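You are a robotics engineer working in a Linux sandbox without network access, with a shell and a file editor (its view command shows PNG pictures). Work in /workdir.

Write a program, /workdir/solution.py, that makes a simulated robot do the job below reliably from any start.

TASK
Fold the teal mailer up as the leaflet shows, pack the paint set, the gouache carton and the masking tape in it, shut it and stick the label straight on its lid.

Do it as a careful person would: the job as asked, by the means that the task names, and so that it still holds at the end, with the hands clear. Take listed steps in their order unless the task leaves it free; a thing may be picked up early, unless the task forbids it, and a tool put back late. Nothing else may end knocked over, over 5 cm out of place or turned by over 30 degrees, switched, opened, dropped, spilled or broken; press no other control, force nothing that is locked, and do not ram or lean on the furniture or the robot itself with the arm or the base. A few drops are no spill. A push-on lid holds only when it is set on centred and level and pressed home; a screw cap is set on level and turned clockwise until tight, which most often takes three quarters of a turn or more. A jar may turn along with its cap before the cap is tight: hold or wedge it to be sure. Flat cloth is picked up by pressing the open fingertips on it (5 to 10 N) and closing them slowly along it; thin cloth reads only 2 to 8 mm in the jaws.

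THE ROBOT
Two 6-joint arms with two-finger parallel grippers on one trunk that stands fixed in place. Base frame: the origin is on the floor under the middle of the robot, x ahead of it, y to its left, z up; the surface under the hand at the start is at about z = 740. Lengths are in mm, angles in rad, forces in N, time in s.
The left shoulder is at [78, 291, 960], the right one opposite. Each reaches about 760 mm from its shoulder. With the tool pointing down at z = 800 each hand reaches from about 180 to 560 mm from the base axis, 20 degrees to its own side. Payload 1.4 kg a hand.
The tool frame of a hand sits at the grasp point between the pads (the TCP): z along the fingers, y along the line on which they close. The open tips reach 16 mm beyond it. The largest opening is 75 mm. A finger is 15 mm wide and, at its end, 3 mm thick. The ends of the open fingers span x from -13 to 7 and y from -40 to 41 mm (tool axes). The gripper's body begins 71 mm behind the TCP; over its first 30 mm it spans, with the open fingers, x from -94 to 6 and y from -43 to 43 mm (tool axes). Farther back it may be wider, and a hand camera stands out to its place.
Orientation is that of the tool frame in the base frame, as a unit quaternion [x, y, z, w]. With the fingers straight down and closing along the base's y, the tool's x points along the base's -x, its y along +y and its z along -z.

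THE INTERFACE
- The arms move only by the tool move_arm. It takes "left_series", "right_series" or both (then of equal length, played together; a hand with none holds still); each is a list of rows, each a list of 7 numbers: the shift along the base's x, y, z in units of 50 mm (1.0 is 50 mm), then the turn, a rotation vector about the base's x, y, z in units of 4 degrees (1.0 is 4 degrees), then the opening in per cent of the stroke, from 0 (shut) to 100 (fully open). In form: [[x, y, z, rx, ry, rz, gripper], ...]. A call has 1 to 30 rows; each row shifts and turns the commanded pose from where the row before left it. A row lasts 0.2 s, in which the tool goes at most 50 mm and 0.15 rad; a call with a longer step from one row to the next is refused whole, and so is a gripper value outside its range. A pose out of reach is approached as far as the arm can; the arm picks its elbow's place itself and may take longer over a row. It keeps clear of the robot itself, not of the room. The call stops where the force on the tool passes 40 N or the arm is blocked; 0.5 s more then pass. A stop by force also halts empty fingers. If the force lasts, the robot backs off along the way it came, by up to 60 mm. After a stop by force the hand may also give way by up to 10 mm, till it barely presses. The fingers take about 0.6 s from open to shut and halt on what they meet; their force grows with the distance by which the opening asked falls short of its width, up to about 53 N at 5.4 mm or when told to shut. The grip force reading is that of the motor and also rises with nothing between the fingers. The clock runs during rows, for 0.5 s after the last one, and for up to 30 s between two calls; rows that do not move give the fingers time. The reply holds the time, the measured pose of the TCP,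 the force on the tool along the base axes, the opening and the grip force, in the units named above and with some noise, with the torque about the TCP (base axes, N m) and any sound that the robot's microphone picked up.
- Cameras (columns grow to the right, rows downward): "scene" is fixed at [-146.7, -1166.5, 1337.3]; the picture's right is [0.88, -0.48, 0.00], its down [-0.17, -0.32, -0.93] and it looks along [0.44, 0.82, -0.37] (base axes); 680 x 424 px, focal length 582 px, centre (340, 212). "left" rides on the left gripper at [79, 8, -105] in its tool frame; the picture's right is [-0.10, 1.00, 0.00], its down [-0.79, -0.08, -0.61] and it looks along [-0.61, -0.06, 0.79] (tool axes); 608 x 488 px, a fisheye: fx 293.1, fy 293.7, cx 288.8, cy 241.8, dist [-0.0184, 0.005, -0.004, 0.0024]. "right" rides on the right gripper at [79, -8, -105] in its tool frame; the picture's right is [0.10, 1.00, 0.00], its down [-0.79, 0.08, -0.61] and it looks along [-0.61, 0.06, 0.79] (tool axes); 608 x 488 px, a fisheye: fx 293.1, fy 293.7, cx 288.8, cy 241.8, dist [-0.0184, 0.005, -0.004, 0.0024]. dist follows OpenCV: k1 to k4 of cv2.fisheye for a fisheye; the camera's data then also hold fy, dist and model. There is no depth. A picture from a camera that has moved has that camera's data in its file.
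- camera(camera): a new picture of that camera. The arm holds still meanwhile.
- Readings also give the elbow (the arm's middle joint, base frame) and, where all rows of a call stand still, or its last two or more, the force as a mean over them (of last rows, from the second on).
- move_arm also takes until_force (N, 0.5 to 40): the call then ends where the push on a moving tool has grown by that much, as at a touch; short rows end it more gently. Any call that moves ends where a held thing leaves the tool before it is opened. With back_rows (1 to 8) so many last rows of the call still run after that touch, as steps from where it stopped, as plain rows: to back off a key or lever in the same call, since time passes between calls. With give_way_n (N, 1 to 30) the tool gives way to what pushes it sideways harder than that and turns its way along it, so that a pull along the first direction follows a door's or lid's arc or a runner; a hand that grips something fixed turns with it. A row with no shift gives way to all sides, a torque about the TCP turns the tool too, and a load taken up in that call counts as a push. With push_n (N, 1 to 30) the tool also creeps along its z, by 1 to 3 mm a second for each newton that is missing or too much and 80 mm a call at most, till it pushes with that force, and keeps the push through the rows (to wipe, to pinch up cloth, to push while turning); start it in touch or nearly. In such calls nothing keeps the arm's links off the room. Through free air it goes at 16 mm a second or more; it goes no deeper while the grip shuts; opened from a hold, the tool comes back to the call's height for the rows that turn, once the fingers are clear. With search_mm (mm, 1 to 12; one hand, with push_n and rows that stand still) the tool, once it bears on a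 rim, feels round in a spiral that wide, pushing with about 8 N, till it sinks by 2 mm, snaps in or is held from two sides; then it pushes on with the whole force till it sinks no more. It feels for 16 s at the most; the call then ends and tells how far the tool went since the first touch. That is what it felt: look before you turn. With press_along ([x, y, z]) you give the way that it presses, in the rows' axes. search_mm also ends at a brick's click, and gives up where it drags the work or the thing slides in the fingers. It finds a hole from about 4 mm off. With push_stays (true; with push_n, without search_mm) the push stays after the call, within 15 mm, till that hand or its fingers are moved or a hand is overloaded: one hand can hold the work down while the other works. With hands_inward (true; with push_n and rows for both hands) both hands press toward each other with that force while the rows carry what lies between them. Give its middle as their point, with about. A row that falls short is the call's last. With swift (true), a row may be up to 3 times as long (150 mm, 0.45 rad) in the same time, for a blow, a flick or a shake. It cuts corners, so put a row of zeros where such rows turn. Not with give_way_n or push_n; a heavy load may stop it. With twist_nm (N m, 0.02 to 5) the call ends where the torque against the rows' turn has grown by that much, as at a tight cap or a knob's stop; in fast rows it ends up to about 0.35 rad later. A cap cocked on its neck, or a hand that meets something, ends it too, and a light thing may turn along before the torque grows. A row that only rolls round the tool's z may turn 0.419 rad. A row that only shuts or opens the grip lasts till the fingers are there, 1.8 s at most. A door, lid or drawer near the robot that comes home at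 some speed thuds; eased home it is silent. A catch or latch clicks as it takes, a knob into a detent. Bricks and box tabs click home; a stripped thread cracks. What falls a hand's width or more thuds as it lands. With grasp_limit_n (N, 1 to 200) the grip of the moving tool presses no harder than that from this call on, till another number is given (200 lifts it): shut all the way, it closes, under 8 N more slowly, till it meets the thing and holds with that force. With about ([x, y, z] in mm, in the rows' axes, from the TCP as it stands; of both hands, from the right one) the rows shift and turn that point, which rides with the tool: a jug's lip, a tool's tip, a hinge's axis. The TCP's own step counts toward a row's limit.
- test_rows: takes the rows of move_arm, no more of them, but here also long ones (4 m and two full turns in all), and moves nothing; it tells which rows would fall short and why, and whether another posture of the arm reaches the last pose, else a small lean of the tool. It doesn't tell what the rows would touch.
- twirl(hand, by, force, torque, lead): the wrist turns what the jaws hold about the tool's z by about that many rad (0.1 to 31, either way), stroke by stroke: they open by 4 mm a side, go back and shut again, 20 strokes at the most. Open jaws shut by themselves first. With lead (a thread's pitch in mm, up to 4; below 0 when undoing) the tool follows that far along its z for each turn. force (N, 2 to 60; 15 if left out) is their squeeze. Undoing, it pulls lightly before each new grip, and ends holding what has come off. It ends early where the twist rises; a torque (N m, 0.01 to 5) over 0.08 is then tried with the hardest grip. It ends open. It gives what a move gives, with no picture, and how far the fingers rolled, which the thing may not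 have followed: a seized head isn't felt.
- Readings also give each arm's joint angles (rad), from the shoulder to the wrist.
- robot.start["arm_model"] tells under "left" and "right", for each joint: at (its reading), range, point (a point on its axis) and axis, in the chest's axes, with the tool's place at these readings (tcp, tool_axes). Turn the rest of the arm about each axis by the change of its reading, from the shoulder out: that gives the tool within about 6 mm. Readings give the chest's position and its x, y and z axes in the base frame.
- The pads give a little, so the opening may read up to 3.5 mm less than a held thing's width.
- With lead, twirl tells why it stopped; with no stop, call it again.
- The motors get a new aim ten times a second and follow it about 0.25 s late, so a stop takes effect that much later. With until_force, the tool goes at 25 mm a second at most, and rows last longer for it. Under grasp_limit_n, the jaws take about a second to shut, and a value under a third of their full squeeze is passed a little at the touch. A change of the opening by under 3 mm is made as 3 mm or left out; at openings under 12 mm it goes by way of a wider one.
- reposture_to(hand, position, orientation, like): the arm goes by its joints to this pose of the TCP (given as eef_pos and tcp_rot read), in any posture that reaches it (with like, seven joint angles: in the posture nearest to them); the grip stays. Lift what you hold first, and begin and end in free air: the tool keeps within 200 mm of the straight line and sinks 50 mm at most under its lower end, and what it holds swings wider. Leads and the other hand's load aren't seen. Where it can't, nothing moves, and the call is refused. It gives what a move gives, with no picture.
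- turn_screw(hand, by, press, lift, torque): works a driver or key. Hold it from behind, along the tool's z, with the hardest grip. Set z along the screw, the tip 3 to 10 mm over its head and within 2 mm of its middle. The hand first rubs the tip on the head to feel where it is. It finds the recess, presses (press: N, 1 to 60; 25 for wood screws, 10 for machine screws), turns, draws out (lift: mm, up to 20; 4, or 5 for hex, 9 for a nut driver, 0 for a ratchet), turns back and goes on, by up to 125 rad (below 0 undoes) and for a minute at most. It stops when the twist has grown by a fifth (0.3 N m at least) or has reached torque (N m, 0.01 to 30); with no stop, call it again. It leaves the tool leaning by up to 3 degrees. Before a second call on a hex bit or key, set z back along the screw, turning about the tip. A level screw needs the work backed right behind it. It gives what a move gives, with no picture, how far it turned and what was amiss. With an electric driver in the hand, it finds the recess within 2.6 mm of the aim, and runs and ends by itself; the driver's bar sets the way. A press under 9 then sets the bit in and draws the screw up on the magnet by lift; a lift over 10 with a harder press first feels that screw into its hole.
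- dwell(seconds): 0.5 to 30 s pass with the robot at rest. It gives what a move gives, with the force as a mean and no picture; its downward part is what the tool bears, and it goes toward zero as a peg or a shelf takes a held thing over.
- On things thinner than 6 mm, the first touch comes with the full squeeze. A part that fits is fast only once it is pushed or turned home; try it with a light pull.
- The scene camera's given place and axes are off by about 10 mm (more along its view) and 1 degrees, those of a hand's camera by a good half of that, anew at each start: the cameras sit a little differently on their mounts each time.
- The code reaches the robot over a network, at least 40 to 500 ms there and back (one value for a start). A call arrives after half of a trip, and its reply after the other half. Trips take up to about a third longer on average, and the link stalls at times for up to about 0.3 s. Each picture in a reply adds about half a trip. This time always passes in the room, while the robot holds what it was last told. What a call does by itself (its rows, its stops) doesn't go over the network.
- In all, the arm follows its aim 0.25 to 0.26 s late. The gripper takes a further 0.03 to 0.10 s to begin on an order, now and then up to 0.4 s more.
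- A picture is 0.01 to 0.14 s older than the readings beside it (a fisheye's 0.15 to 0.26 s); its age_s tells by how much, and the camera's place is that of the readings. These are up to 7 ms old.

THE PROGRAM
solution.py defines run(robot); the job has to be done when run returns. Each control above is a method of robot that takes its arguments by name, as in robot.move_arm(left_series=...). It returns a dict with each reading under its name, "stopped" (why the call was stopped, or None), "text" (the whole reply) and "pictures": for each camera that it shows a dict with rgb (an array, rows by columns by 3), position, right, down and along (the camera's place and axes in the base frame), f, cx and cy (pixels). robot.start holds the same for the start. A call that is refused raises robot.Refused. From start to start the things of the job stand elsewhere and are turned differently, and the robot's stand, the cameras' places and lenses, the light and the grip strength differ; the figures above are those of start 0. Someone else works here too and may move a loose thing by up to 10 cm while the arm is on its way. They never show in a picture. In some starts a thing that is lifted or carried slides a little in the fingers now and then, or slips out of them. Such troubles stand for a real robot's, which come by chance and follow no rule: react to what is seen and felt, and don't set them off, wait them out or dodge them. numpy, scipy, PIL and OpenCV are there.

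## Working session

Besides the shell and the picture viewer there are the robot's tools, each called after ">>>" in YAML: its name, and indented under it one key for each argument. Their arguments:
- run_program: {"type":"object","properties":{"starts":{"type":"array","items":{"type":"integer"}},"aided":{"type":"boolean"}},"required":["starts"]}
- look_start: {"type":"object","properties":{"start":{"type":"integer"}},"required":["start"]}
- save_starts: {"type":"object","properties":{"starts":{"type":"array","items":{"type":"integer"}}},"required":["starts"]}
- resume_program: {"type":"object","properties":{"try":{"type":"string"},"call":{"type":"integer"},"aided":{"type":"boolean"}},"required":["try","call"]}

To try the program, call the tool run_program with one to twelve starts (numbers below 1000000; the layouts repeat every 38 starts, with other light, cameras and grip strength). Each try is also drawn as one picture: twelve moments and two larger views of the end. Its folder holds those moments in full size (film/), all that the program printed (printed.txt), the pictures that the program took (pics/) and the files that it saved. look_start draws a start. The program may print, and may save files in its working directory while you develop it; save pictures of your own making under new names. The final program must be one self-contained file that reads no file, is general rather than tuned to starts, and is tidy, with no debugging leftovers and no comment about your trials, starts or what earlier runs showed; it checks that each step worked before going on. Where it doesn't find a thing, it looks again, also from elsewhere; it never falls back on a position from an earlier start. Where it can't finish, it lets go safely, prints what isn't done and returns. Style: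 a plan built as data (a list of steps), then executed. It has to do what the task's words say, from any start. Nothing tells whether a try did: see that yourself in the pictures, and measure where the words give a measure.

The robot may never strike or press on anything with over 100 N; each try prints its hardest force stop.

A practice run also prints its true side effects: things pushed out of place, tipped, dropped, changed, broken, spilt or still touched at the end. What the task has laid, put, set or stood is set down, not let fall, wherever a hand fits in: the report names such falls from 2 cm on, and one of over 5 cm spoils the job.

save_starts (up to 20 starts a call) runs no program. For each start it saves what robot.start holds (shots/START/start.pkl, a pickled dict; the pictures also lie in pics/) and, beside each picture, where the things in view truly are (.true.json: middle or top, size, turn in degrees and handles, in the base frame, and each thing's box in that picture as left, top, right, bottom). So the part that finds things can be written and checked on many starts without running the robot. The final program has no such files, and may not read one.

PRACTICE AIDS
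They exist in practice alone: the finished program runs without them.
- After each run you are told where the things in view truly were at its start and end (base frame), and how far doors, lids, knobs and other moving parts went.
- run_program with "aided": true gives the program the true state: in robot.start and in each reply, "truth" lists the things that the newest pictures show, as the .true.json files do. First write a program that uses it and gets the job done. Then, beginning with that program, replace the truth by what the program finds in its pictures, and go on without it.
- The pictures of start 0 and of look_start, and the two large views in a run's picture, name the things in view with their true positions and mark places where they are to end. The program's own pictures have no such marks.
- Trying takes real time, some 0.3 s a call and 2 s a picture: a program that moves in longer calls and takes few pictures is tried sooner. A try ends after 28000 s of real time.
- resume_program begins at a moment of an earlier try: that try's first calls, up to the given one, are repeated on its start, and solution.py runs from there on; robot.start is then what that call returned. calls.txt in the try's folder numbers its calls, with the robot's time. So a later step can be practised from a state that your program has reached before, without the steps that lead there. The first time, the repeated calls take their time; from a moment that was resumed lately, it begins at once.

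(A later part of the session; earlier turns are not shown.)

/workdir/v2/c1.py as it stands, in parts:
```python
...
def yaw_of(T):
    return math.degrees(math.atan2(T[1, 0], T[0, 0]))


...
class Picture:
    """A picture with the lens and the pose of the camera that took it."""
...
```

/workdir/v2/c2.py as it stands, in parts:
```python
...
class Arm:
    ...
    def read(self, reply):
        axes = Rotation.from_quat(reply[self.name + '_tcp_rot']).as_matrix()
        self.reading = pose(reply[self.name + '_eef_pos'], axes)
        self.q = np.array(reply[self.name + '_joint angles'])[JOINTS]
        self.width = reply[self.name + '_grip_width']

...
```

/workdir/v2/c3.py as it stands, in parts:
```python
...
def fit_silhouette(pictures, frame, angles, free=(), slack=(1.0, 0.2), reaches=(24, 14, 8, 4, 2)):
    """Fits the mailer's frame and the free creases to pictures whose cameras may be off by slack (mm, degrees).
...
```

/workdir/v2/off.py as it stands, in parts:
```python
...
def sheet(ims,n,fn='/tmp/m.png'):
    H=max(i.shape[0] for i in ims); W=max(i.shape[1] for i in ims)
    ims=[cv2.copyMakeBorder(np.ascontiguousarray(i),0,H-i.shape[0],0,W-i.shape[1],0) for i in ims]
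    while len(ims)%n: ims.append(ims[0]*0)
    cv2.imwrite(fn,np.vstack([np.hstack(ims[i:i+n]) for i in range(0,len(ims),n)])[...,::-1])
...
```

>>> run_program:
  starts: [33,10,4,0,25,27,35,16]
  aided: true

```text
start 33: the program ran to its end; ended at 114 s after 53 calls; force stops 0; side effects: none; picture: runs/126_start33/film.png
truly, at the start (base frame, mm): teal mailer middle [394.0, -16.0, 741.0], turned 136.0 degrees; paint set middle [321.0, 427.0, 750.0], turned -54.0 degrees; teal mailer inside top [391.0, -19.0, 743.0], turned 136.0 degrees; gouache carton middle [379.0, 329.0, 751.0], turned -147.0 degrees; masking tape middle [209.0, 277.0, 749.0], turned 74.0 degrees; label middle [456.0, -259.0, 815.0], turned -112.0 degrees; teal mailer back wall middle [335.0, -76.0, 741.0], turned to -0.0 degrees (shut 90.0, open 0.0); teal mailer lid middle [278.0, -135.0, 741.0], turned to -0.0 degrees (shut 90.0, open 0.0); teal mailer right back ear middle [254.0, 5.0, 741.0], turned to 0.0 degrees (shut 90.0, open 0.0); teal mailer right lid wing middle [204.0, -65.0, 741.0], turned to 0.0 degrees (shut 90.0, open 0.0); teal mailer left back ear middle [418.0, -155.0, 741.0], turned to 0.0 degrees (shut 90.0, open 0.0); teal mailer left lid wing middle [350.0, -207.0, 741.0], turned to 0.0 degrees (shut 90.0, open 0.0); teal mailer right outer wall middle [307.0, 68.0, 741.0], turned to -0.0 degrees (shut 90.0, open 0.0); teal mailer tuck flap middle [223.0, -192.0, 741.0], turned to -0.0 degrees (shut 90.0, open 0.0); teal mailer left outer wall middle [481.0, -100.0, 741.0], turned to -0.0 degrees (shut 90.0, open 0.0); teal mailer right wall top middle [285.0, 90.0, 741.0], turned to 0.0 degrees (shut 90.0, open 0.0)
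truly, at the end (base frame, mm): teal mailer middle [394.0, -16.0, 741.0], turned 136.0 degrees; paint set middle [321.0, 427.0, 750.0], turned -54.0 degrees; teal mailer inside top [391.0, -19.0, 743.0], turned 136.0 degrees; gouache carton middle [379.0, 329.0, 751.0], turned -147.0 degrees; masking tape middle [209.0, 277.0, 749.0], turned 74.0 degrees; label middle [456.0, -259.0, 815.0], turned -112.0 degrees; teal mailer tuck flap middle [223.0, -192.0, 741.0], turned to -0.0 degrees (shut 90.0, open 0.0); teal mailer left lid wing middle [350.0, -207.0, 741.0], turned to 0.0 degrees (shut 90.0, open 0.0); teal mailer lid middle [278.0, -135.0, 741.0], turned to -0.0 degrees (shut 90.0, open 0.0); label feeder middle [503.0, -278.0, 777.0], turned -112.0 degrees; teal mailer right inner wall middle [263.0, 111.0, 741.0], turned to 0.0 degrees (shut 90.0, open 0.0); sienna watercolour pan middle [293.0, -558.0, 752.0], turned -91.0 degrees; teal mailer right front ear middle [369.0, 123.0, 741.0], turned to -0.0 degrees (shut 90.0, open 0.0); teal mailer left back ear middle [418.0, -155.0, 741.0], turned to 0.0 degrees (shut 90.0, open 0.0); lime watercolour pan middle [357.0, -557.0, 752.0], turned -84.0 degrees; teal mailer right wall top middle [285.0, 90.0, 741.0], turned to 0.0 degrees (shut 90.0, open 0.0)
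truly, parts that move: teal mailer back wall turns from 90 (shut) to 0 (open) degrees: -0 at the start, -0 to -0 on the way, -0 at the end; teal mailer lid turns from 90 (shut) to 0 (open) degrees: -0 at the start, -0 to -0 on the way, -0 at the end; teal mailer right back ear turns from 90 (shut) to 0 (open) degrees: 0 at the start, 0 to 0 on the way, 0 at the end; teal mailer right lid wing turns from 90 (shut) to 0 (open) degrees: 0 at the start, 0 to 0 on the way, 0 at the end; teal mailer left back ear turns from 90 (shut) to 0 (open) degrees: 0 at the start, 0 to 0 on the way, 0 at the end; teal mailer left lid wing turns from 90 (shut) to 0 (open) degrees: 0 at the start, 0 to 0 on the way, 0 at the end; teal mailer right outer wall turns from 90 (shut) to 0 (open) degrees: -0 at the start, -0 to -0 on the way, -0 at the end; teal mailer tuck flap turns from 90 (shut) to 0 (open) degrees: -0 at the start, -0 to -0 on the way, -0 at the end
CK cal 40 t94 @=(394,-16,741,136,0)
gauge [ 1.8 -3.5] 0.4 views 20 frames 1 rms 0.65
CK seen 53 t113 @=(394,-16,741,136,0)
END 53 t113 @=(394,-16,741,136,0) []

start 10: the program ran to its end; ended at 125 s after 53 calls; force stops 0; side effects: none; picture: runs/126_start10/film.png
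truly, at the start (base frame, mm): teal mailer middle [508.0, 29.0, 741.0], turned 75.0 degrees; paint set middle [276.0, 386.0, 750.0], turned 109.0 degrees; teal mailer inside top [504.0, 30.0, 743.0], turned 75.0 degrees; gouache carton middle [385.0, 503.0, 751.0], turned 176.0 degrees; masking tape middle [407.0, 302.0, 749.0], turned -173.0 degrees; label middle [358.0, -238.0, 815.0], turned -122.0 degrees; teal mailer left lid wing middle [319.0, -25.0, 741.0], turned to 0.0 degrees (shut 90.0, open 0.0); teal mailer tuck flap middle [271.0, 94.0, 741.0], turned to -0.0 degrees (shut 90.0, open 0.0); teal mailer lid middle [347.0, 73.0, 741.0], turned to -0.0 degrees (shut 90.0, open 0.0); teal mailer left back ear middle [398.0, -60.0, 741.0], turned to 0.0 degrees (shut 90.0, open 0.0); teal mailer right lid wing middle [373.0, 171.0, 741.0], turned to 0.0 degrees (shut 90.0, open 0.0); teal mailer back wall middle [427.0, 51.0, 741.0], turned to -0.0 degrees (shut 90.0, open 0.0); teal mailer right back ear middle [458.0, 161.0, 741.0], turned to 0.0 degrees (shut 90.0, open 0.0); teal mailer left outer wall middle [476.0, -88.0, 741.0], turned to -0.0 degrees (shut 90.0, open 0.0); teal mailer left wall top middle [468.0, -118.0, 741.0], turned to 0.0 degrees (shut 90.0, open 0.0); teal mailer right inner wall middle [556.0, 204.0, 741.0], turned to 0.0 degrees (shut 90.0, open 0.0)
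truly, at the end (base frame, mm): teal mailer middle [508.0, 29.0, 741.0], turned 75.0 degrees; paint set middle [276.0, 386.0, 750.0], turned 109.0 degrees; teal mailer inside top [504.0, 30.0, 743.0], turned 75.0 degrees; gouache carton middle [385.0, 503.0, 751.0], turned 176.0 degrees; masking tape middle [407.0, 302.0, 749.0], turned -173.0 degrees; label middle [358.0, -238.0, 815.0], turned -122.0 degrees; label feeder middle [400.0, -264.0, 777.0], turned -122.0 degrees; teal mailer right lid wing middle [373.0, 171.0, 741.0], turned to 0.0 degrees (shut 90.0, open 0.0); sienna watercolour pan middle [343.0, -558.0, 752.0], turned -91.0 degrees; teal mailer tuck flap middle [271.0, 94.0, 741.0], turned to -0.0 degrees (shut 90.0, open 0.0); lime watercolour pan middle [407.0, -557.0, 752.0], turned -84.0 degrees; teal mailer right back ear middle [458.0, 161.0, 741.0], turned to 0.0 degrees (shut 90.0, open 0.0); teal mailer left inner wall middle [460.0, -147.0, 741.0], turned to 0.0 degrees (shut 90.0, open 0.0); teal mailer lid middle [347.0, 73.0, 741.0], turned to -0.0 degrees (shut 90.0, open 0.0); rose watercolour pan middle [343.0, -603.0, 752.0], turned -90.0 degrees; teal mailer left wall top middle [468.0, -118.0, 741.0], turned to 0.0 degrees (shut 90.0, open 0.0)
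truly, parts that move: teal mailer left lid wing turns from 90 (shut) to 0 (open) degrees: 0 at the start, 0 to 0 on the way, 0 at the end; teal mailer tuck flap turns from 90 (shut) to 0 (open) degrees: -0 at the start, -0 to -0 on the way, -0 at the end; teal mailer lid turns from 90 (shut) to 0 (open) degrees: -0 at the start, -0 to -0 on the way, -0 at the end; teal mailer left back ear turns from 90 (shut) to 0 (open) degrees: 0 at the start, 0 to 0 on the way, 0 at the end; teal mailer right lid wing turns from 90 (shut) to 0 (open) degrees: 0 at the start, 0 to 0 on the way, 0 at the end; teal mailer back wall turns from 90 (shut) to 0 (open) degrees: -0 at the start, -0 to -0 on the way, -0 at the end; teal mailer right back ear turns from 90 (shut) to 0 (open) degrees: 0 at the start, 0 to 0 on the way, 0 at the end; teal mailer left outer wall turns from 90 (shut) to 0 (open) degrees: -0 at the start, -0 to -0 on the way, -0 at the end
CK cal 40 t101 @=(508,29,741,75,0)
gauge [-0.2  2.3] -0.2 views 20 frames 1 rms 0.66
CK seen 53 t124 @=(508,29,741,75,0)
END 53 t124 @=(508,29,741,75,0) []

start 4: the program ran to its end; ended at 133 s after 53 calls; force stops 0; side effects: none; picture: runs/126_start4/film.png
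truly, at the start (base frame, mm): teal mailer middle [316.0, 39.0, 741.0], turned -114.0 degrees; paint set middle [234.0, 280.0, 750.0], turned -54.0 degrees; teal mailer inside top [319.0, 37.0, 743.0], turned -114.0 degrees; gouache carton middle [511.0, 151.0, 751.0], turned 42.0 degrees; masking tape middle [352.0, 375.0, 749.0], turned -5.0 degrees; label middle [452.0, -267.0, 815.0], turned -125.0 degrees; teal mailer right outer wall middle [267.0, -72.0, 741.0], turned to -0.0 degrees (shut 90.0, open 0.0); teal mailer right front ear middle [194.0, -32.0, 741.0], turned to -0.0 degrees (shut 90.0, open 0.0); teal mailer right wall top middle [254.0, -100.0, 741.0], turned to 0.0 degrees (shut 90.0, open 0.0); teal mailer front wall middle [239.0, 73.0, 741.0], turned to 0.0 degrees (shut 90.0, open 0.0); teal mailer right back ear middle [345.0, -99.0, 741.0], turned to 0.0 degrees (shut 90.0, open 0.0); teal mailer right inner wall middle [242.0, -127.0, 741.0], turned to 0.0 degrees (shut 90.0, open 0.0); teal mailer back wall middle [393.0, 5.0, 741.0], turned to -0.0 degrees (shut 90.0, open 0.0); teal mailer left front ear middle [287.0, 177.0, 741.0], turned to -0.0 degrees (shut 90.0, open 0.0); teal mailer left inner wall middle [389.0, 206.0, 741.0], turned to 0.0 degrees (shut 90.0, open 0.0); teal mailer right lid wing middle [428.0, -122.0, 741.0], turned to 0.0 degrees (shut 90.0, open 0.0)
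truly, at the end (base frame, mm): teal mailer middle [316.0, 39.0, 741.0], turned -114.0 degrees; paint set middle [234.0, 280.0, 750.0], turned -54.0 degrees; teal mailer inside top [319.0, 37.0, 743.0], turned -114.0 degrees; gouache carton middle [511.0, 151.0, 751.0], turned 42.0 degrees; masking tape middle [352.0, 375.0, 749.0], turned -5.0 degrees; label middle [452.0, -267.0, 815.0], turned -125.0 degrees; teal mailer left front ear middle [287.0, 177.0, 741.0], turned to -0.0 degrees (shut 90.0, open 0.0); teal mailer left inner wall middle [389.0, 206.0, 741.0], turned to 0.0 degrees (shut 90.0, open 0.0); label feeder middle [493.0, -296.0, 777.0], turned -125.0 degrees; teal mailer left wall top middle [377.0, 178.0, 741.0], turned to 0.0 degrees (shut 90.0, open 0.0); teal mailer left outer wall middle [365.0, 150.0, 741.0], turned to -0.0 degrees (shut 90.0, open 0.0); teal mailer right inner wall middle [242.0, -127.0, 741.0], turned to 0.0 degrees (shut 90.0, open 0.0); teal mailer right wall top middle [254.0, -100.0, 741.0], turned to 0.0 degrees (shut 90.0, open 0.0); teal mailer right back ear middle [345.0, -99.0, 741.0], turned to 0.0 degrees (shut 90.0, open 0.0); teal mailer front wall middle [239.0, 73.0, 741.0], turned to 0.0 degrees (shut 90.0, open 0.0); teal mailer right outer wall middle [267.0, -72.0, 741.0], turned to -0.0 degrees (shut 90.0, open 0.0)
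truly, parts that move: teal mailer right outer wall turns from 90 (shut) to 0 (open) degrees: -0 at the start, -0 to -0 on the way, -0 at the end; teal mailer right front ear turns from 90 (shut) to 0 (open) degrees: -0 at the start, -0 to -0 on the way, -0 at the end; teal mailer right wall top turns from 90 (shut) to 0 (open) degrees: 0 at the start, 0 to 0 on the way, 0 at the end; teal mailer front wall turns from 90 (shut) to 0 (open) degrees: 0 at the start, 0 to 0 on the way, 0 at the end; teal mailer right back ear turns from 90 (shut) to 0 (open) degrees: 0 at the start, 0 to 0 on the way, 0 at the end; teal mailer right inner wall turns from 90 (shut) to 0 (open) degrees: 0 at the start, 0 to 0 on the way, 0 at the end; teal mailer back wall turns from 90 (shut) to 0 (open) degrees: -0 at the start, -0 to -0 on the way, -0 at the end; teal mailer left front ear turns from 90 (shut) to 0 (open) degrees: -0 at the start, -0 to -0 on the way, -0 at the end
CK cal 40 t108 @=(316,39,741,-114,0)
gauge [-0.5  1.2] 0.3 views 20 frames 1 rms 0.63
CK seen 53 t132 @=(316,39,741,-114,0)
END 53 t132 @=(316,39,741,-114,0) []

start 0: the program ran to its end; ended at 118 s after 53 calls; force stops 0; side effects: none; picture: runs/126_start0/film.png
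truly, at the start (base frame, mm): teal mailer middle [474.0, -78.0, 741.0], turned -129.0 degrees; paint set middle [401.0, 197.0, 750.0], turned 83.0 degrees; teal mailer inside top [477.0, -80.0, 743.0], turned -129.0 degrees; gouache carton middle [494.0, 246.0, 751.0], turned 84.0 degrees; masking tape middle [643.0, 205.0, 749.0], turned 25.0 degrees; label middle [513.0, -452.0, 815.0], turned -80.0 degrees; teal mailer right front ear middle [338.0, -115.0, 741.0], turned to -0.0 degrees (shut 90.0, open 0.0); teal mailer right wall top middle [379.0, -196.0, 741.0], turned to 0.0 degrees (shut 90.0, open 0.0); teal mailer right inner wall middle [360.0, -220.0, 741.0], turned to 0.0 degrees (shut 90.0, open 0.0); teal mailer right outer wall middle [399.0, -172.0, 741.0], turned to -0.0 degrees (shut 90.0, open 0.0); teal mailer front wall middle [409.0, -25.0, 741.0], turned to 0.0 degrees (shut 90.0, open 0.0); teal mailer right back ear middle [467.0, -219.0, 741.0], turned to 0.0 degrees (shut 90.0, open 0.0); teal mailer back wall middle [540.0, -130.0, 741.0], turned to -0.0 degrees (shut 90.0, open 0.0); teal mailer left front ear middle [482.0, 64.0, 741.0], turned to -0.0 degrees (shut 90.0, open 0.0); teal mailer right lid wing middle [541.0, -262.0, 741.0], turned to 0.0 degrees (shut 90.0, open 0.0); teal mailer left outer wall middle [550.0, 17.0, 741.0], turned to -0.0 degrees (shut 90.0, open 0.0)
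truly, at the end (base frame, mm): teal mailer middle [474.0, -78.0, 741.0], turned -129.0 degrees; paint set middle [401.0, 197.0, 750.0], turned 83.0 degrees; teal mailer inside top [477.0, -80.0, 743.0], turned -129.0 degrees; gouache carton middle [494.0, 246.0, 751.0], turned 84.0 degrees; masking tape middle [643.0, 205.0, 749.0], turned 25.0 degrees; label middle [513.0, -452.0, 815.0], turned -80.0 degrees; teal mailer right inner wall middle [360.0, -220.0, 741.0], turned to 0.0 degrees (shut 90.0, open 0.0); teal mailer right wall top middle [379.0, -196.0, 741.0], turned to 0.0 degrees (shut 90.0, open 0.0); teal mailer right outer wall middle [399.0, -172.0, 741.0], turned to -0.0 degrees (shut 90.0, open 0.0); teal mailer right front ear middle [338.0, -115.0, 741.0], turned to -0.0 degrees (shut 90.0, open 0.0); teal mailer right back ear middle [467.0, -219.0, 741.0], turned to 0.0 degrees (shut 90.0, open 0.0); teal mailer right lid wing middle [541.0, -262.0, 741.0], turned to 0.0 degrees (shut 90.0, open 0.0); label feeder middle [562.0, -443.0, 777.0], turned -80.0 degrees; teal mailer left front ear middle [482.0, 64.0, 741.0], turned to -0.0 degrees (shut 90.0, open 0.0); teal mailer front wall middle [409.0, -25.0, 741.0], turned to 0.0 degrees (shut 90.0, open 0.0); teal mailer back wall middle [540.0, -130.0, 741.0], turned to -0.0 degrees (shut 90.0, open 0.0)
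truly, parts that move: teal mailer right front ear turns from 90 (shut) to 0 (open) degrees: -0 at the start, -0 to -0 on the way, -0 at the end; teal mailer right wall top turns from 90 (shut) to 0 (open) degrees: 0 at the start, 0 to 0 on the way, 0 at the end; teal mailer right inner wall turns from 90 (shut) to 0 (open) degrees: 0 at the start, 0 to 0 on the way, 0 at the end; teal mailer right outer wall turns from 90 (shut) to 0 (open) degrees: -0 at the start, -0 to -0 on the way, -0 at the end; teal mailer front wall turns from 90 (shut) to 0 (open) degrees: 0 at the start, 0 to 0 on the way, 0 at the end; teal mailer right back ear turns from 90 (shut) to 0 (open) degrees: 0 at the start, 0 to 0 on the way, 0 at the end; teal mailer back wall turns from 90 (shut) to 0 (open) degrees: -0 at the start, -0 to -0 on the way, -0 at the end; teal mailer left front ear turns from 90 (shut) to 0 (open) degrees: -0 at the start, -0 to -0 on the way, -0 at the end
CK cal 40 t97 @=(474,-78,741,-129,0)
gauge [-1.5 -1.1] 0.9 views 20 frames 1 rms 0.72
CK seen 53 t118 @=(474,-78,741,-129,0)
END 53 t118 @=(474,-78,741,-129,0) []

start 25: the program ran to its end; ended at 118 s after 53 calls; force stops 0; side effects: none; picture: runs/126_start25/film.png
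truly, at the start (base frame, mm): teal mailer middle [396.0, -217.0, 741.0], turned -11.0 degrees; paint set middle [268.0, 50.0, 750.0], turned -64.0 degrees; teal mailer inside top [397.0, -213.0, 743.0], turned -11.0 degrees; gouache carton middle [402.0, 289.0, 751.0], turned 156.0 degrees; masking tape middle [500.0, 178.0, 749.0], turned -20.0 degrees; label middle [446.0, -528.0, 815.0], turned -53.0 degrees; teal mailer front wall middle [380.0, -300.0, 741.0], turned to 0.0 degrees (shut 90.0, open 0.0); teal mailer left front ear middle [267.0, -276.0, 741.0], turned to -0.0 degrees (shut 90.0, open 0.0); teal mailer left lid wing middle [328.0, -33.0, 741.0], turned to 0.0 degrees (shut 90.0, open 0.0); teal mailer left outer wall middle [277.0, -194.0, 741.0], turned to -0.0 degrees (shut 90.0, open 0.0); teal mailer left wall top middle [247.0, -188.0, 741.0], turned to -0.0 degrees (shut 90.0, open 0.0); teal mailer back wall middle [412.0, -135.0, 741.0], turned to -0.0 degrees (shut 90.0, open 0.0); teal mailer left inner wall middle [217.0, -182.0, 741.0], turned to -0.0 degrees (shut 90.0, open 0.0); teal mailer left back ear middle [300.0, -114.0, 741.0], turned to 0.0 degrees (shut 90.0, open 0.0); teal mailer right front ear middle [493.0, -321.0, 741.0], turned to -0.0 degrees (shut 90.0, open 0.0); teal mailer tuck flap middle [444.0, 23.0, 741.0], turned to -0.0 degrees (shut 90.0, open 0.0)
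truly, at the end (base frame, mm): teal mailer middle [396.0, -217.0, 741.0], turned -11.0 degrees; paint set middle [268.0, 50.0, 750.0], turned -64.0 degrees; teal mailer inside top [397.0, -213.0, 743.0], turned -11.0 degrees; gouache carton middle [402.0, 289.0, 751.0], turned 156.0 degrees; masking tape middle [500.0, 178.0, 749.0], turned -20.0 degrees; label middle [446.0, -528.0, 815.0], turned -53.0 degrees; teal mailer left front ear middle [267.0, -276.0, 741.0], turned to -0.0 degrees (shut 90.0, open 0.0); teal mailer front wall middle [380.0, -300.0, 741.0], turned to 0.0 degrees (shut 90.0, open 0.0); teal mailer left outer wall middle [277.0, -194.0, 741.0], turned to -0.0 degrees (shut 90.0, open 0.0); teal mailer left wall top middle [247.0, -188.0, 741.0], turned to -0.0 degrees (shut 90.0, open 0.0); teal mailer left inner wall middle [217.0, -182.0, 741.0], turned to -0.0 degrees (shut 90.0, open 0.0); teal mailer left back ear middle [300.0, -114.0, 741.0], turned to 0.0 degrees (shut 90.0, open 0.0); teal mailer right front ear middle [493.0, -321.0, 741.0], turned to -0.0 degrees (shut 90.0, open 0.0); label feeder middle [486.0, -498.0, 777.0], turned -53.0 degrees; teal mailer back wall middle [412.0, -135.0, 741.0], turned to -0.0 degrees (shut 90.0, open 0.0); teal mailer right outer wall middle [515.0, -241.0, 741.0], turned to -0.0 degrees (shut 90.0, open 0.0)
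truly, parts that move: teal mailer front wall turns from 90 (shut) to 0 (open) degrees: 0 at the start, 0 to 0 on the way, 0 at the end; teal mailer left front ear turns from 90 (shut) to 0 (open) degrees: -0 at the start, -0 to -0 on the way, -0 at the end; teal mailer left lid wing turns from 90 (shut) to 0 (open) degrees: 0 at the start, 0 to 0 on the way, 0 at the end; teal mailer left outer wall turns from 90 (shut) to 0 (open) degrees: -0 at the start, -0 to -0 on the way, -0 at the end; teal mailer left wall top turns from 90 (shut) to 0 (open) degrees: -0 at the start, -0 to -0 on the way, -0 at the end; teal mailer back wall turns from 90 (shut) to 0 (open) degrees: -0 at the start, -0 to -0 on the way, -0 at the end; teal mailer left inner wall turns from 90 (shut) to 0 (open) degrees: -0 at the start, -0 to -0 on the way, -0 at the end; teal mailer left back ear turns from 90 (shut) to 0 (open) degrees: 0 at the start, 0 to 0 on the way, 0 at the end
CK cal 40 t97 @=(396,-217,741,-11,0)
gauge [-2.2 -5.9] 0.1 views 20 frames 1 rms 1.07
CK seen 53 t118 @=(396,-217,741,-11,0)
END 53 t118 @=(396,-217,741,-11,0) []

start 27: the program ran to its end; ended at 120 s after 53 calls; force stops 0; side effects: none; picture: runs/126_start27/film.png
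truly, at the start (base frame, mm): teal mailer middle [461.0, -183.0, 741.0], turned -88.0 degrees; paint set middle [344.0, 0.0, 750.0], turned -112.0 degrees; teal mailer inside top [465.0, -183.0, 743.0], turned -88.0 degrees; gouache carton middle [520.0, 129.0, 751.0], turned 12.0 degrees; masking tape middle [354.0, 247.0, 749.0], turned -93.0 degrees; label middle [328.0, -534.0, 815.0], turned -81.0 degrees; teal mailer left front ear middle [373.0, -72.0, 741.0], turned to -0.0 degrees (shut 90.0, open 0.0); teal mailer right front ear middle [383.0, -301.0, 741.0], turned to -0.0 degrees (shut 90.0, open 0.0); teal mailer front wall middle [377.0, -187.0, 741.0], turned to 0.0 degrees (shut 90.0, open 0.0); teal mailer left inner wall middle [453.0, -1.0, 741.0], turned to 0.0 degrees (shut 90.0, open 0.0); teal mailer left wall top middle [454.0, -31.0, 741.0], turned to 0.0 degrees (shut 90.0, open 0.0); teal mailer left outer wall middle [456.0, -62.0, 741.0], turned to -0.0 degrees (shut 90.0, open 0.0); teal mailer right outer wall middle [466.0, -304.0, 741.0], turned to -0.0 degrees (shut 90.0, open 0.0); teal mailer right wall top middle [467.0, -335.0, 741.0], turned to 0.0 degrees (shut 90.0, open 0.0); teal mailer right inner wall middle [469.0, -365.0, 741.0], turned to 0.0 degrees (shut 90.0, open 0.0); teal mailer right back ear middle [548.0, -294.0, 741.0], turned to 0.0 degrees (shut 90.0, open 0.0)
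truly, at the end (base frame, mm): teal mailer middle [461.0, -183.0, 741.0], turned -88.0 degrees; paint set middle [344.0, 0.0, 750.0], turned -112.0 degrees; teal mailer inside top [465.0, -183.0, 743.0], turned -88.0 degrees; gouache carton middle [520.0, 129.0, 751.0], turned 12.0 degrees; masking tape middle [354.0, 247.0, 749.0], turned -93.0 degrees; label middle [328.0, -534.0, 815.0], turned -81.0 degrees; teal mailer right front ear middle [383.0, -301.0, 741.0], turned to -0.0 degrees (shut 90.0, open 0.0); label feeder middle [377.0, -526.0, 777.0], turned -81.0 degrees; teal mailer front wall middle [377.0, -187.0, 741.0], turned to 0.0 degrees (shut 90.0, open 0.0); teal mailer right wall top middle [467.0, -335.0, 741.0], turned to 0.0 degrees (shut 90.0, open 0.0); teal mailer right outer wall middle [466.0, -304.0, 741.0], turned to -0.0 degrees (shut 90.0, open 0.0); teal mailer right inner wall middle [469.0, -365.0, 741.0], turned to 0.0 degrees (shut 90.0, open 0.0); teal mailer left front ear middle [373.0, -72.0, 741.0], turned to -0.0 degrees (shut 90.0, open 0.0); teal mailer right back ear middle [548.0, -294.0, 741.0], turned to 0.0 degrees (shut 90.0, open 0.0); teal mailer back wall middle [545.0, -179.0, 741.0], turned to -0.0 degrees (shut 90.0, open 0.0); teal mailer left outer wall middle [456.0, -62.0, 741.0], turned to -0.0 degrees (shut 90.0, open 0.0)
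truly, parts that move: teal mailer left front ear turns from 90 (shut) to 0 (open) degrees: -0 at the start, -0 to -0 on the way, -0 at the end; teal mailer right front ear turns from 90 (shut) to 0 (open) degrees: -0 at the start, -0 to -0 on the way, -0 at the end; teal mailer front wall turns from 90 (shut) to 0 (open) degrees: 0 at the start, 0 to 0 on the way, 0 at the end; teal mailer left inner wall turns from 90 (shut) to 0 (open) degrees: 0 at the start, 0 to 0 on the way, 0 at the end; teal mailer left wall top turns from 90 (shut) to 0 (open) degrees: 0 at the start, 0 to 0 on the way, 0 at the end; teal mailer left outer wall turns from 90 (shut) to 0 (open) degrees: -0 at the start, -0 to -0 on the way, -0 at the end; teal mailer right outer wall turns from 90 (shut) to 0 (open) degrees: -0 at the start, -0 to -0 on the way, -0 at the end; teal mailer right wall top turns from 90 (shut) to 0 (open) degrees: 0 at the start, 0 to 0 on the way, 0 at the end
CK cal 40 t98 @=(461,-183,741,-88,0)
gauge [-0.5 -5. ] 0.3 views 19 frames 1 rms 0.69
CK seen 53 t120 @=(461,-183,741,-88,0)
END 53 t120 @=(461,-183,741,-88,0) []

start 35: the program ran to its end; ended at 110 s after 53 calls; force stops 0; side effects: none; picture: runs/126_start35/film.png
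truly, at the start (base frame, mm): teal mailer middle [506.0, -158.0, 741.0], turned 86.0 degrees; paint set middle [475.0, 160.0, 750.0], turned -113.0 degrees; teal mailer inside top [502.0, -158.0, 743.0], turned 86.0 degrees; gouache carton middle [582.0, 224.0, 751.0], turned 133.0 degrees; masking tape middle [443.0, 63.0, 749.0], turned -132.0 degrees; label middle [551.0, -470.0, 815.0], turned -56.0 degrees; teal mailer left back ear middle [416.0, -268.0, 741.0], turned to 0.0 degrees (shut 90.0, open 0.0); teal mailer left lid wing middle [332.0, -250.0, 741.0], turned to 0.0 degrees (shut 90.0, open 0.0); teal mailer left outer wall middle [498.0, -279.0, 741.0], turned to -0.0 degrees (shut 90.0, open 0.0); teal mailer back wall middle [422.0, -153.0, 741.0], turned to -0.0 degrees (shut 90.0, open 0.0); teal mailer lid middle [339.0, -148.0, 741.0], turned to -0.0 degrees (shut 90.0, open 0.0); teal mailer left wall top middle [496.0, -310.0, 741.0], turned to 0.0 degrees (shut 90.0, open 0.0); teal mailer left inner wall middle [494.0, -340.0, 741.0], turned to 0.0 degrees (shut 90.0, open 0.0); teal mailer tuck flap middle [261.0, -143.0, 741.0], turned to -0.0 degrees (shut 90.0, open 0.0); teal mailer left front ear middle [581.0, -278.0, 741.0], turned to -0.0 degrees (shut 90.0, open 0.0); teal mailer right lid wing middle [345.0, -46.0, 741.0], turned to 0.0 degrees (shut 90.0, open 0.0)
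truly, at the end (base frame, mm): teal mailer middle [506.0, -158.0, 741.0], turned 86.0 degrees; paint set middle [475.0, 160.0, 750.0], turned -113.0 degrees; teal mailer inside top [502.0, -158.0, 743.0], turned 86.0 degrees; gouache carton middle [582.0, 224.0, 751.0], turned 133.0 degrees; masking tape middle [443.0, 63.0, 749.0], turned -132.0 degrees; label middle [551.0, -470.0, 815.0], turned -56.0 degrees; teal mailer left lid wing middle [332.0, -250.0, 741.0], turned to 0.0 degrees (shut 90.0, open 0.0); teal mailer left back ear middle [416.0, -268.0, 741.0], turned to 0.0 degrees (shut 90.0, open 0.0); teal mailer tuck flap middle [261.0, -143.0, 741.0], turned to -0.0 degrees (shut 90.0, open 0.0); teal mailer lid middle [339.0, -148.0, 741.0], turned to -0.0 degrees (shut 90.0, open 0.0); teal mailer left inner wall middle [494.0, -340.0, 741.0], turned to 0.0 degrees (shut 90.0, open 0.0); teal mailer left wall top middle [496.0, -310.0, 741.0], turned to 0.0 degrees (shut 90.0, open 0.0); teal mailer back wall middle [422.0, -153.0, 741.0], turned to -0.0 degrees (shut 90.0, open 0.0); teal mailer left outer wall middle [498.0, -279.0, 741.0], turned to -0.0 degrees (shut 90.0, open 0.0); teal mailer right lid wing middle [345.0, -46.0, 741.0], turned to 0.0 degrees (shut 90.0, open 0.0); label feeder middle [592.0, -442.0, 777.0], turned -56.0 degrees
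truly, parts that move: teal mailer left back ear turns from 90 (shut) to 0 (open) degrees: 0 at the start, 0 to 0 on the way, 0 at the end; teal mailer left lid wing turns from 90 (shut) to 0 (open) degrees: 0 at the start, 0 to 0 on the way, 0 at the end; teal mailer left outer wall turns from 90 (shut) to 0 (open) degrees: -0 at the start, -0 to -0 on the way, -0 at the end; teal mailer back wall turns from 90 (shut) to 0 (open) degrees: -0 at the start, -0 to -0 on the way, -0 at the end; teal mailer lid turns from 90 (shut) to 0 (open) degrees: -0 at the start, -0 to -0 on the way, -0 at the end; teal mailer left wall top turns from 90 (shut) to 0 (open) degrees: 0 at the start, 0 to 0 on the way, 0 at the end; teal mailer left inner wall turns from 90 (shut) to 0 (open) degrees: 0 at the start, 0 to 0 on the way, 0 at the end; teal mailer tuck flap turns from 90 (shut) to 0 (open) degrees: -0 at the start, -0 to -0 on the way, -0 at the end
CK cal 40 t91 @=(506,-158,741,86,0)
gauge [-1.6 -5.3] 0.3 views 20 frames 1 rms 0.79
CK seen 53 t109 @=(506,-158,741,86,0)
END 53 t109 @=(506,-158,741,86,0) []

start 16: the program ran to its end; ended at 112 s after 53 calls; force stops 0; side effects: none; picture: runs/126_start16/film.png
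truly, at the start (base frame, mm): teal mailer middle [471.0, -18.0, 741.0], turned -116.0 degrees; paint set middle [502.0, 371.0, 750.0], turned 42.0 degrees; teal mailer inside top [474.0, -20.0, 743.0], turned -116.0 degrees; gouache carton middle [622.0, 232.0, 751.0], turned -58.0 degrees; masking tape middle [371.0, 413.0, 749.0], turned -160.0 degrees; label middle [517.0, -345.0, 815.0], turned -63.0 degrees; teal mailer right front ear middle [346.0, -85.0, 741.0], turned to -0.0 degrees (shut 90.0, open 0.0); teal mailer right outer wall middle [417.0, -127.0, 741.0], turned to -0.0 degrees (shut 90.0, open 0.0); teal mailer right wall top middle [403.0, -155.0, 741.0], turned to 0.0 degrees (shut 90.0, open 0.0); teal mailer front wall middle [396.0, 19.0, 741.0], turned to 0.0 degrees (shut 90.0, open 0.0); teal mailer right inner wall middle [390.0, -182.0, 741.0], turned to 0.0 degrees (shut 90.0, open 0.0); teal mailer right back ear middle [494.0, -158.0, 741.0], turned to 0.0 degrees (shut 90.0, open 0.0); teal mailer back wall middle [546.0, -56.0, 741.0], turned to -0.0 degrees (shut 90.0, open 0.0); teal mailer left front ear middle [447.0, 121.0, 741.0], turned to -0.0 degrees (shut 90.0, open 0.0); teal mailer left outer wall middle [524.0, 90.0, 741.0], turned to -0.0 degrees (shut 90.0, open 0.0); teal mailer right lid wing middle [576.0, -184.0, 741.0], turned to 0.0 degrees (shut 90.0, open 0.0)
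truly, at the end (base frame, mm): teal mailer middle [471.0, -18.0, 741.0], turned -116.0 degrees; paint set middle [502.0, 371.0, 750.0], turned 42.0 degrees; teal mailer inside top [474.0, -20.0, 743.0], turned -116.0 degrees; gouache carton middle [622.0, 232.0, 751.0], turned -58.0 degrees; masking tape middle [371.0, 413.0, 749.0], turned -160.0 degrees; label middle [517.0, -345.0, 815.0], turned -63.0 degrees; teal mailer right inner wall middle [390.0, -182.0, 741.0], turned to 0.0 degrees (shut 90.0, open 0.0); teal mailer right wall top middle [403.0, -155.0, 741.0], turned to 0.0 degrees (shut 90.0, open 0.0); teal mailer right outer wall middle [417.0, -127.0, 741.0], turned to -0.0 degrees (shut 90.0, open 0.0); teal mailer right front ear middle [346.0, -85.0, 741.0], turned to -0.0 degrees (shut 90.0, open 0.0); label feeder middle [562.0, -322.0, 777.0], turned -63.0 degrees; teal mailer left front ear middle [447.0, 121.0, 741.0], turned to -0.0 degrees (shut 90.0, open 0.0); teal mailer right back ear middle [494.0, -158.0, 741.0], turned to 0.0 degrees (shut 90.0, open 0.0); sienna watercolour pan middle [443.0, -608.0, 752.0], turned -91.0 degrees; teal mailer left inner wall middle [551.0, 145.0, 741.0], turned to 0.0 degrees (shut 90.0, open 0.0); teal mailer front wall middle [396.0, 19.0, 741.0], turned to 0.0 degrees (shut 90.0, open 0.0)
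truly, parts that move: teal mailer right front ear turns from 90 (shut) to 0 (open) degrees: -0 at the start, -0 to -0 on the way, -0 at the end; teal mailer right outer wall turns from 90 (shut) to 0 (open) degrees: -0 at the start, -0 to -0 on the way, -0 at the end; teal mailer right wall top turns from 90 (shut) to 0 (open) degrees: 0 at the start, 0 to 0 on the way, 0 at the end; teal mailer front wall turns from 90 (shut) to 0 (open) degrees: 0 at the start, 0 to 0 on the way, 0 at the end; teal mailer right inner wall turns from 90 (shut) to 0 (open) degrees: 0 at the start, 0 to 0 on the way, 0 at the end; teal mailer right back ear turns from 90 (shut) to 0 (open) degrees: 0 at the start, 0 to 0 on the way, 0 at the end; teal mailer back wall turns from 90 (shut) to 0 (open) degrees: -0 at the start, -0 to -0 on the way, -0 at the end; teal mailer left front ear turns from 90 (shut) to 0 (open) degrees: -0 at the start, -0 to -0 on the way, -0 at the end
CK cal 40 t92 @=(471,-18,741,-116,0)
gauge [ 0.2 -0.9] 0.0 views 20 frames 1 rms 0.8
CK seen 53 t111 @=(471,-18,741,-116,0)
END 53 t111 @=(471,-18,741,-116,0) []
```

```bash
cd /workdir/runs; ls -la --time-style=full-iso -d */ | tail -9 | cut -c40-
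```

```text
3 03:21:16.301730869 +0000 125_start11/
3 03:34:12.321763600 +0000 126_start0/
3 03:33:59.045763040 +0000 126_start10/
3 03:33:53.441762804 +0000 126_start16/
3 03:33:53.669762813 +0000 126_start25/
3 03:34:12.249763597 +0000 126_start27/
3 03:33:51.061762703 +0000 126_start33/
3 03:34:05.669763320 +0000 126_start35/
3 03:34:08.897763456 +0000 126_start4/
```

```bash
cd /workdir/v2 && for r in 080 083 085 086 087 088 089 090 091 092 093; do echo "== $r $(grep CK ../runs/${r}_*/printed.txt | awk '{printf "%s:%s ",$2,$3}')"; sed -n '/^def experiment/,$p' ../runs/${r}_*/solution.py | grep -v "^def experiment" | cut -c1-250; done; grep -h "CK" ../runs/083_*/printed.txt ../runs/085_*/printed.txt ../runs/091_*/printed.txt | cut -c1-150
```

```text
== 080 pried:99 f:116 front:119 held:122 pried2:132 let:137 147:147 back:150 slid:156 e1:159 e2:162 drag:168 e3:174 e4:177 stood:180 under:185 up:190 shut:199 
    j=begin(robot,'058','w'); front(j); back(j); h,L=j.hands(1)
    slide(j,L,on_table(410,30,-90)); ck('slid')
    ear(j,h,1,'front'); ck('e1'); j.mailer.angles['back']=68; ear(j,h,1,'back',150); j.mailer.angles['back']=58; ck('e2'); drag(j,h,1); ck('drag')
    L.move((PIN,PR),step=8); L.move((PIN,PR),grip=36,rest=3); L.withdraw(70); L,h=j.hands(-1); j.mailer.angles['front']=82
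    ear(j,L,-1,'front'); ck('e3'); ear(j,L,-1,'back'); ck('e4'); stand(j,L); ck('stood')
    under(j,-1); roll(j,-1)
== 083 pried2:132 let:137 147:148 back:152 slid:158 e1:161 e2:164 drag:170 e3:176 e4:179 stood:182 under:187 up:192 shut:201 
    j=begin(robot,'080','held'); back2(j); h,L=j.hands(1)
    slide(j,L,on_table(410,30,-90)); ck('slid')
    ear(j,h,1,'front'); ck('e1'); j.mailer.angles['back']=68; ear(j,h,1,'back',150); j.mailer.angles['back']=58; ck('e2'); drag(j,h,1); ck('drag')
    L.move((PIN,PR),step=8); L.move((PIN,PR),grip=36,rest=3); L.withdraw(70); L,h=j.hands(-1); j.mailer.angles['front']=82
    ear(j,L,-1,'front'); ck('e3'); ear(j,L,-1,'back'); ck('e4'); stand(j,L); ck('stood')
    under(j,-1); roll(j,-1)
== 085 e2:165 p2:172 e3:175 e4:178 free:182 drag:188 under:193 up:198 shut:207 
    j=begin(robot,'083','e1'); h,L=j.hands(1); A=j.mailer.angles; A.update(back=64,lid=-16)
    j.gauge=j.mailer.frame@inv(true_frame())
    ear(j,h,1,'back'); A['back']=55; h.go(np.array([170,0,110.]),lean(25,10),back=0); ck('e2'); unpinch(j,-1); pinch(j,1); ck('p2'); L,h=j.hands(-1)
    ear(j,L,-1,'front'); ck('e3'); ear(j,L,-1,'back'); ck('e4'); L.go(np.array([200,0,110.]),lean(25,10),back=0)
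    unpinch(j,1); ck('free'); h,L=j.hands(1); drag(j,h,1); ck('drag')
    under(j,-1); roll(j,-1)
== 086 low:216 off:219 
    j=begin(robot,'085','shut'); L,h=j.hands(-1); note(SPY.last.get('left_grip_force'))
    R=lean(0,28)
    for z in (22,14,8):
        L.move(([84,-5,L.tip()[2]],R,-Z),grip=30,rest=2); L.move(([84,-5,z],R,-2*Z),rest=1); L.move(([90,-5,z],R,-2*Z),grip=0,rest=6); note(SPY.last['left_grip_force'],SPY.last['text'][-200:].replace('\n',' ') if 0 else '')
    ck('low'); L.move(([88,-5,10],R),grip=40,rest=3); L.withdraw(70); j.rig.look(L.arm); ck('off')
== 087 off:215 
    j=begin(robot,'085','shut'); L,h=j.hands(-1)
    R=lean(0,28)
    def tell(): note({k:v for k,v in SPY.last.items() if k not in SPY.start and k!='text'},[l for l in SPY.last['text'].split('\n') if not any(w in l for w in ('left_','right_','chest','time'))])
    L.move(([84,-5,L.tip()[2]],R,-Z),grip=30,rest=2); L.move(([84,-5,12],R,-2*Z),rest=1); L.move(([90,-5,12],R,-2*Z),grip=0,rest=6); tell()
    L.move(([88,-5,12],R),grip=44,rest=4); tell(); robot.dwell(seconds=3); L.move(([88,-5,12],R),grip=0,rest=6); tell(); L.move(([88,-5,12],R),grip=44,rest=4); tell()
    L.withdraw(50); j.rig.look(L.arm); ck('off')
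== 088 pressed:222 off:229 
    j=begin(robot,'087','off'); L,h=j.hands(-1); R=lean(0,20)
    L.go(np.array([88,-5,66.]),R,back=10,grip=0)
    for f in (2,5,10,20): L.move(([88,-5,58],R,-f*Z),step=5,rest=2)
    L.withdraw(20); ck('pressed'); L.go(np.array([65,-5,10.]),lean(0,28),75,back=60)
    for f in (2,5,10): L.move(([82,-5,10],lean(0,28),f*X),step=5,rest=2)
    L.move(([65,-5,10],lean(0,28))); L.withdraw(60); ck('off')
== 089 moved:232 under:237 up:242 
    j=begin(robot,'088','pressed'); cheat(); h,L=j.hands(1)
    clamp(j,-1); L,h=j.hands(-1); let_go(h,30); h.go(np.array([-200,-20,130.]),lean(-25,10),back=0); shove(j,L,on_table(410,90,-90)); ck('moved')
    under(j,1); roll(j,1)
== 090 
    j=begin(robot,'089','up'); near,far=j.hands(1)
    for s in ((70,80,45,36,(-2,0,-1)),(58,68,53,32,(-2.5,0,-2)),(52,58,48,24,(-3,0,-3)),(53,45,43,14,(-3,0,-4)),(57,33,38,6,(-3,0,-4))):
        try: near.move(fork(*s),step=5,rest=1)
        except Trouble as e: say(SPY.last['text'][:400])
        say(SPY.last['left_force'],SPY.last['left_eef_pos'],SPY.last['right_force'])
    for _ in range(2):
        r=robot.move_arm(left_series=[[0,0,.2,0,0,0,0]]*2); say(r['left_force'],r['left_eef_pos'])
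== 091 shut:251 latched:256 tray:260 t1:265 w1:268 
    j=begin(robot,'089','up'); roll(j,1); h,L=j.hands(1); h.go(np.array([200,-20,130.]),lean(25,10),back=0); let_go(j.hands(-1)[0],40,70); cheat(); j.mailer.angles.update({(k,s):90 for s in SIDES for k in ('outer','top','inner')}); ck('tray')
    topgrip(j,-1); ck('t1'); wing(j,1); ck('w1')
== 092 t1:269 w1:280 
    j=begin(robot,'091','tray'); h,L=j.hands(1)
    for a in j.rig.arms: a.adrift=True
    h.go(np.array([200,-20,140.]),lean(25,10),back=0); h.move((np.array([200,-20,150.]),lean(25,10)),rest=1)
    topgrip(j,-1); ck('t1'); wing(j,1); ck('w1')
== 093 c:295 t2:300 w2:314 cl:318 flap:328 
    j=begin(robot,'092','w1'); h,L=j.hands(1); cheat(); let_go(L,40,60); j.park(h.arm); L.go(np.array([-120,-40,170.]),lean(-10,20),back=0); cheat()
    clamp(j,-1); L=j.hands(-1)[0]; shove(j,L,on_table(375,20,-90)); let_go(L,40,60); L.go(np.array([200,-20,150.]),lean(25,10),back=0); cheat(); ck('c')
    topgrip(j,1); ck('t2'); cheat(); wing(j,-1); ck('w2'); clamp(j,-1); ck('cl'); flap(j,j.hands(-1)[1]); ck('flap')
CK pried2 132 t275 FEl=-42 FEr=-42 fr=87 li=5 fl=1 @=(381,-31,741,3,0)
CK let 137 t287 FEl=-42 FEr=-42 fr=87 ba=30 li=8 fl=1 @=(381,-31,741,3,0)
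CK 147 148 t303 FEl=-42 BEl=-3 FEr=-42 fr=87 ba=136 li=-35 BEr=-3 fl=1 @=(381,-31,741,3,0)
CK back 152 t317 FEl=-42 BEl=-1 FEr=-42 fr=87 ba=69 li=-15 BEr=-1 fl=-1 @=(381,-31,741,3,0)
CK slid 158 t337 FEl=-42 BEl=-1 FEr=-42 fr=90 ba=64 li=-16 BEr=-1 fl=-1 @=(407,25,742,-90,0)
CK e1 161 t349 FEl=-42 BEl=-1 FEr=92 fr=90 ba=64 li=-16 BEr=-1 fl=-1 @=(407,25,742,-90,0)
CK e2 164 t359 FEl=-42 BEl=-1 FEr=92 fr=90 ba=54 li=-16 BEr=76 fl=-1 @=(407,25,742,-90,0)
CK drag 170 t372 FEl=-42 BEl=-1 FEr=92 fr=90 ba=92 li=-16 BEr=91 fl=-1 @=(407,25,741,-90,0)
CK e3 176 t390 FEl=91 BEl=-1 FEr=92 fr=63 ba=92 li=-16 BEr=91 fl=-1 @=(407,25,741,-90,0)
CK e4 179 t400 FEl=91 BEl=98 FEr=92 fr=63 ba=92 li=-16 BEr=89 fl=-1 @=(412,24,741,-93,0)
CK stood 182 t408 FEl=91 BEl=98 FEr=91 fr=82 ba=92 li=-15 BEr=88 fl=-1 @=(414,24,741,-94,0)
CK under 187 t419 Il=10 Tl=12 Ol=1 FEl=91 BEl=98 FEr=89 fr=82 ba=92 Or=1 li=-15 BEr=87 fl=-1 @=(414,24,742,-94,0)
CK up 192 t426 Il=-1 Tl=31 Ol=1 FEl=91 BEl=60 FEr=89 fr=82 ba=92 Or=1 li=-15 BEr=87 Wr=-1 fl=-1 @=(414,24,741,-94,0)
CK shut 201 t441 Il=-1 Tl=31 Ol=1 FEl=86 BEl=60 FEr=89 fr=83 ba=92 li=-15 BEr=87 Wr=-1 fl=-1 @=(413,24,741,-94,0)
CK e2 165 t362 FEl=-42 BEl=-1 FEr=92 fr=90 ba=52 li=-16 BEr=84 fl=-1 @=(407,25,742,-90,0)
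CK p2 172 t379 FEl=-42 BEl=-1 FEr=92 fr=90 ba=52 li=-16 BEr=84 fl=-1 @=(410,25,742,-90,0)
CK e3 175 t392 FEl=91 BEl=-1 FEr=92 fr=90 ba=52 li=-16 BEr=84 fl=-1 @=(410,25,742,-90,0)
CK e4 178 t402 FEl=91 BEl=84 FEr=92 fr=90 ba=51 li=-16 BEr=84 fl=-1 @=(410,25,742,-90,0)
CK free 182 t411 FEl=91 BEl=84 FEr=92 fr=90 ba=51 li=-16 BEr=84 fl=-1 @=(410,25,741,-90,0)
CK drag 188 t425 FEl=91 BEl=84 FEr=91 fr=90 ba=88 li=-16 BEr=89 fl=-1 @=(411,29,742,-91,0)
CK under 193 t434 Il=3 Tl=4 Ol=6 FEl=91 BEl=84 FEr=90 fr=92 ba=88 li=-16 BEr=88 fl=-1 @=(410,26,741,-92,0)
CK up 198 t442 Il=8 Tl=15 Ol=90 FEl=91 BEl=90 FEr=90 fr=92 ba=88 li=-16 BEr=88 fl=-1 @=(410,26,741,-92,0)
CK shut 207 t456 Il=78 Tl=86 Ol=89 FEl=90 BEl=89 FEr=91 fr=91 ba=88 Or=1 li=-16 BEr=89 fl=-1 @=(409,26,743,-92,1)
CK shut 251 t538 Il=95 Tl=86 Ol=90 FEl=90 BEl=90 FEr=90 fr=91 ba=88 Or=90 li=-15 BEr=90 Tr=72 Ir=108 fl=-1 @=(410,89,741,-90,0)
CK latched 256 t546 Il=95 Tl=86 Ol=90 FEl=90 BEl=90 FEr=90 fr=91 ba=88 Or=90 li=-15 BEr=90 Tr=83 Ir=96 fl=-1 @=(410,89,742,-90,0)
CK tray 260 t554 Il=94 Tl=85 Ol=90 FEl=90 BEl=90 FEr=90 fr=91 ba=89 Or=90 li=-15 BEr=90 Tr=83 Ir=96 fl=-1 @=(410,89,741,-90,0)
CK t1 265 t567 Il=94 Tl=85 Ol=90 FEl=90 BEl=90 FEr=90 fr=91 ba=91 Or=90 li=-5 BEr=90 Tr=83 Ir=96 fl=3 @=(418,88,741,-89,0)
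CK w1 268 t578 Il=94 Tl=85 Ol=90 FEl=90 BEl=90 FEr=90 fr=91 ba=91 Or=90 li=-7 BEr=90 Tr=83 Wr=63 Ir=96 fl=6 @=(420,97,741,-88,0)
```

```bash
cd /workdir/v2 && cat >> off.py <<'E'
def pics(run,s='*'):
    out=pickle.load(open(glob.glob(f'/workdir/runs/{run}_start{s}/pics.pkl')[0],'rb'))
    for d in out: d['p']=Picture.__new__(Picture); d['p'].__dict__.update(d['data'])
    return out
def load(run,name,s='*'): return pickle.load(open(glob.glob(f'/workdir/runs/{run}_start{s}/ck_{name}.pkl')[0],'rb'))[0]
E
python3 - <<'E'
exec(open('off.py').read())
ims=[]
for s,ks in ((33,(20,21,24)),(0,(20,21,24)),(25,(20,21,24))):
    P=pics('126',s); ims+=[cv2.resize(P[k]['p'].rgb[:400],None,fx=.75,fy=.75,interpolation=cv2.INTER_AREA) for k in ks]
sheet(ims,3)
for s in (33,10,4,0,25,27,35,16):
    P=pics('126',s); j=load('126','seen',s); F=j.mailer.frame; o=[]
    for d in P[20:]:
        f,_,_,n=fit_silhouette([d['p']],F,{}); D=inv(F)@f; o.append('%.0f,%.0f,%.1f(%d)'%(D[0,3],D[1,3],yaw_of(D),n))
    print(s,*o, P[-1]['things'].get('mailer leaflet',{}).get('centre'))
E
```

```text
33 -1,1,-0.2(117) -1,0,-0.1(104) -0,1,-0.4(221) -1,-0,0.1(105) -0,1,0.1(95) 1,1,0.2(189) [627.0, 413.0, 873.0]
10 -0,-2,-0.2(169) 2,-1,0.0(185) 0,1,-0.3(196) -2,-2,0.0(169) -3,-5,0.0(149) -2,-2,0.2(168) None
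4 -1,0,-0.0(131) 2,0,-0.0(126) 1,0,-0.2(214) 2,2,0.2(132) 2,3,0.0(130) 1,2,0.3(195) [676.0, 299.0, 873.0]
0 -2,-0,-0.2(218) -1,1,-0.2(164) -2,0,-0.4(186) -1,1,-0.1(179) -0,1,0.1(222) -0,-1,0.2(187) None
25 2,3,-0.2(141) 0,5,-0.3(107) 0,2,-0.4(180) -1,-1,-0.1(141) 1,1,0.1(167) 2,0,0.1(200) None
27 -1,-1,-0.0(219) -1,1,-0.0(144) 0,-2,-0.4(205) 0,1,-0.0(187) 0,-0,-0.0(218) 1,0,0.2(192) None
35 1,-4,-0.1(159) 3,-3,-0.0(106) -1,-2,-0.2(150) -1,-0,0.0(158) 1,1,-0.0(175) 1,2,0.1(182) None
16 -1,0,-0.0(219) -1,0,0.0(188) -1,-0,-0.3(139) 0,0,0.0(198) -0,-2,0.1(219) -0,-1,0.2(186) None
```

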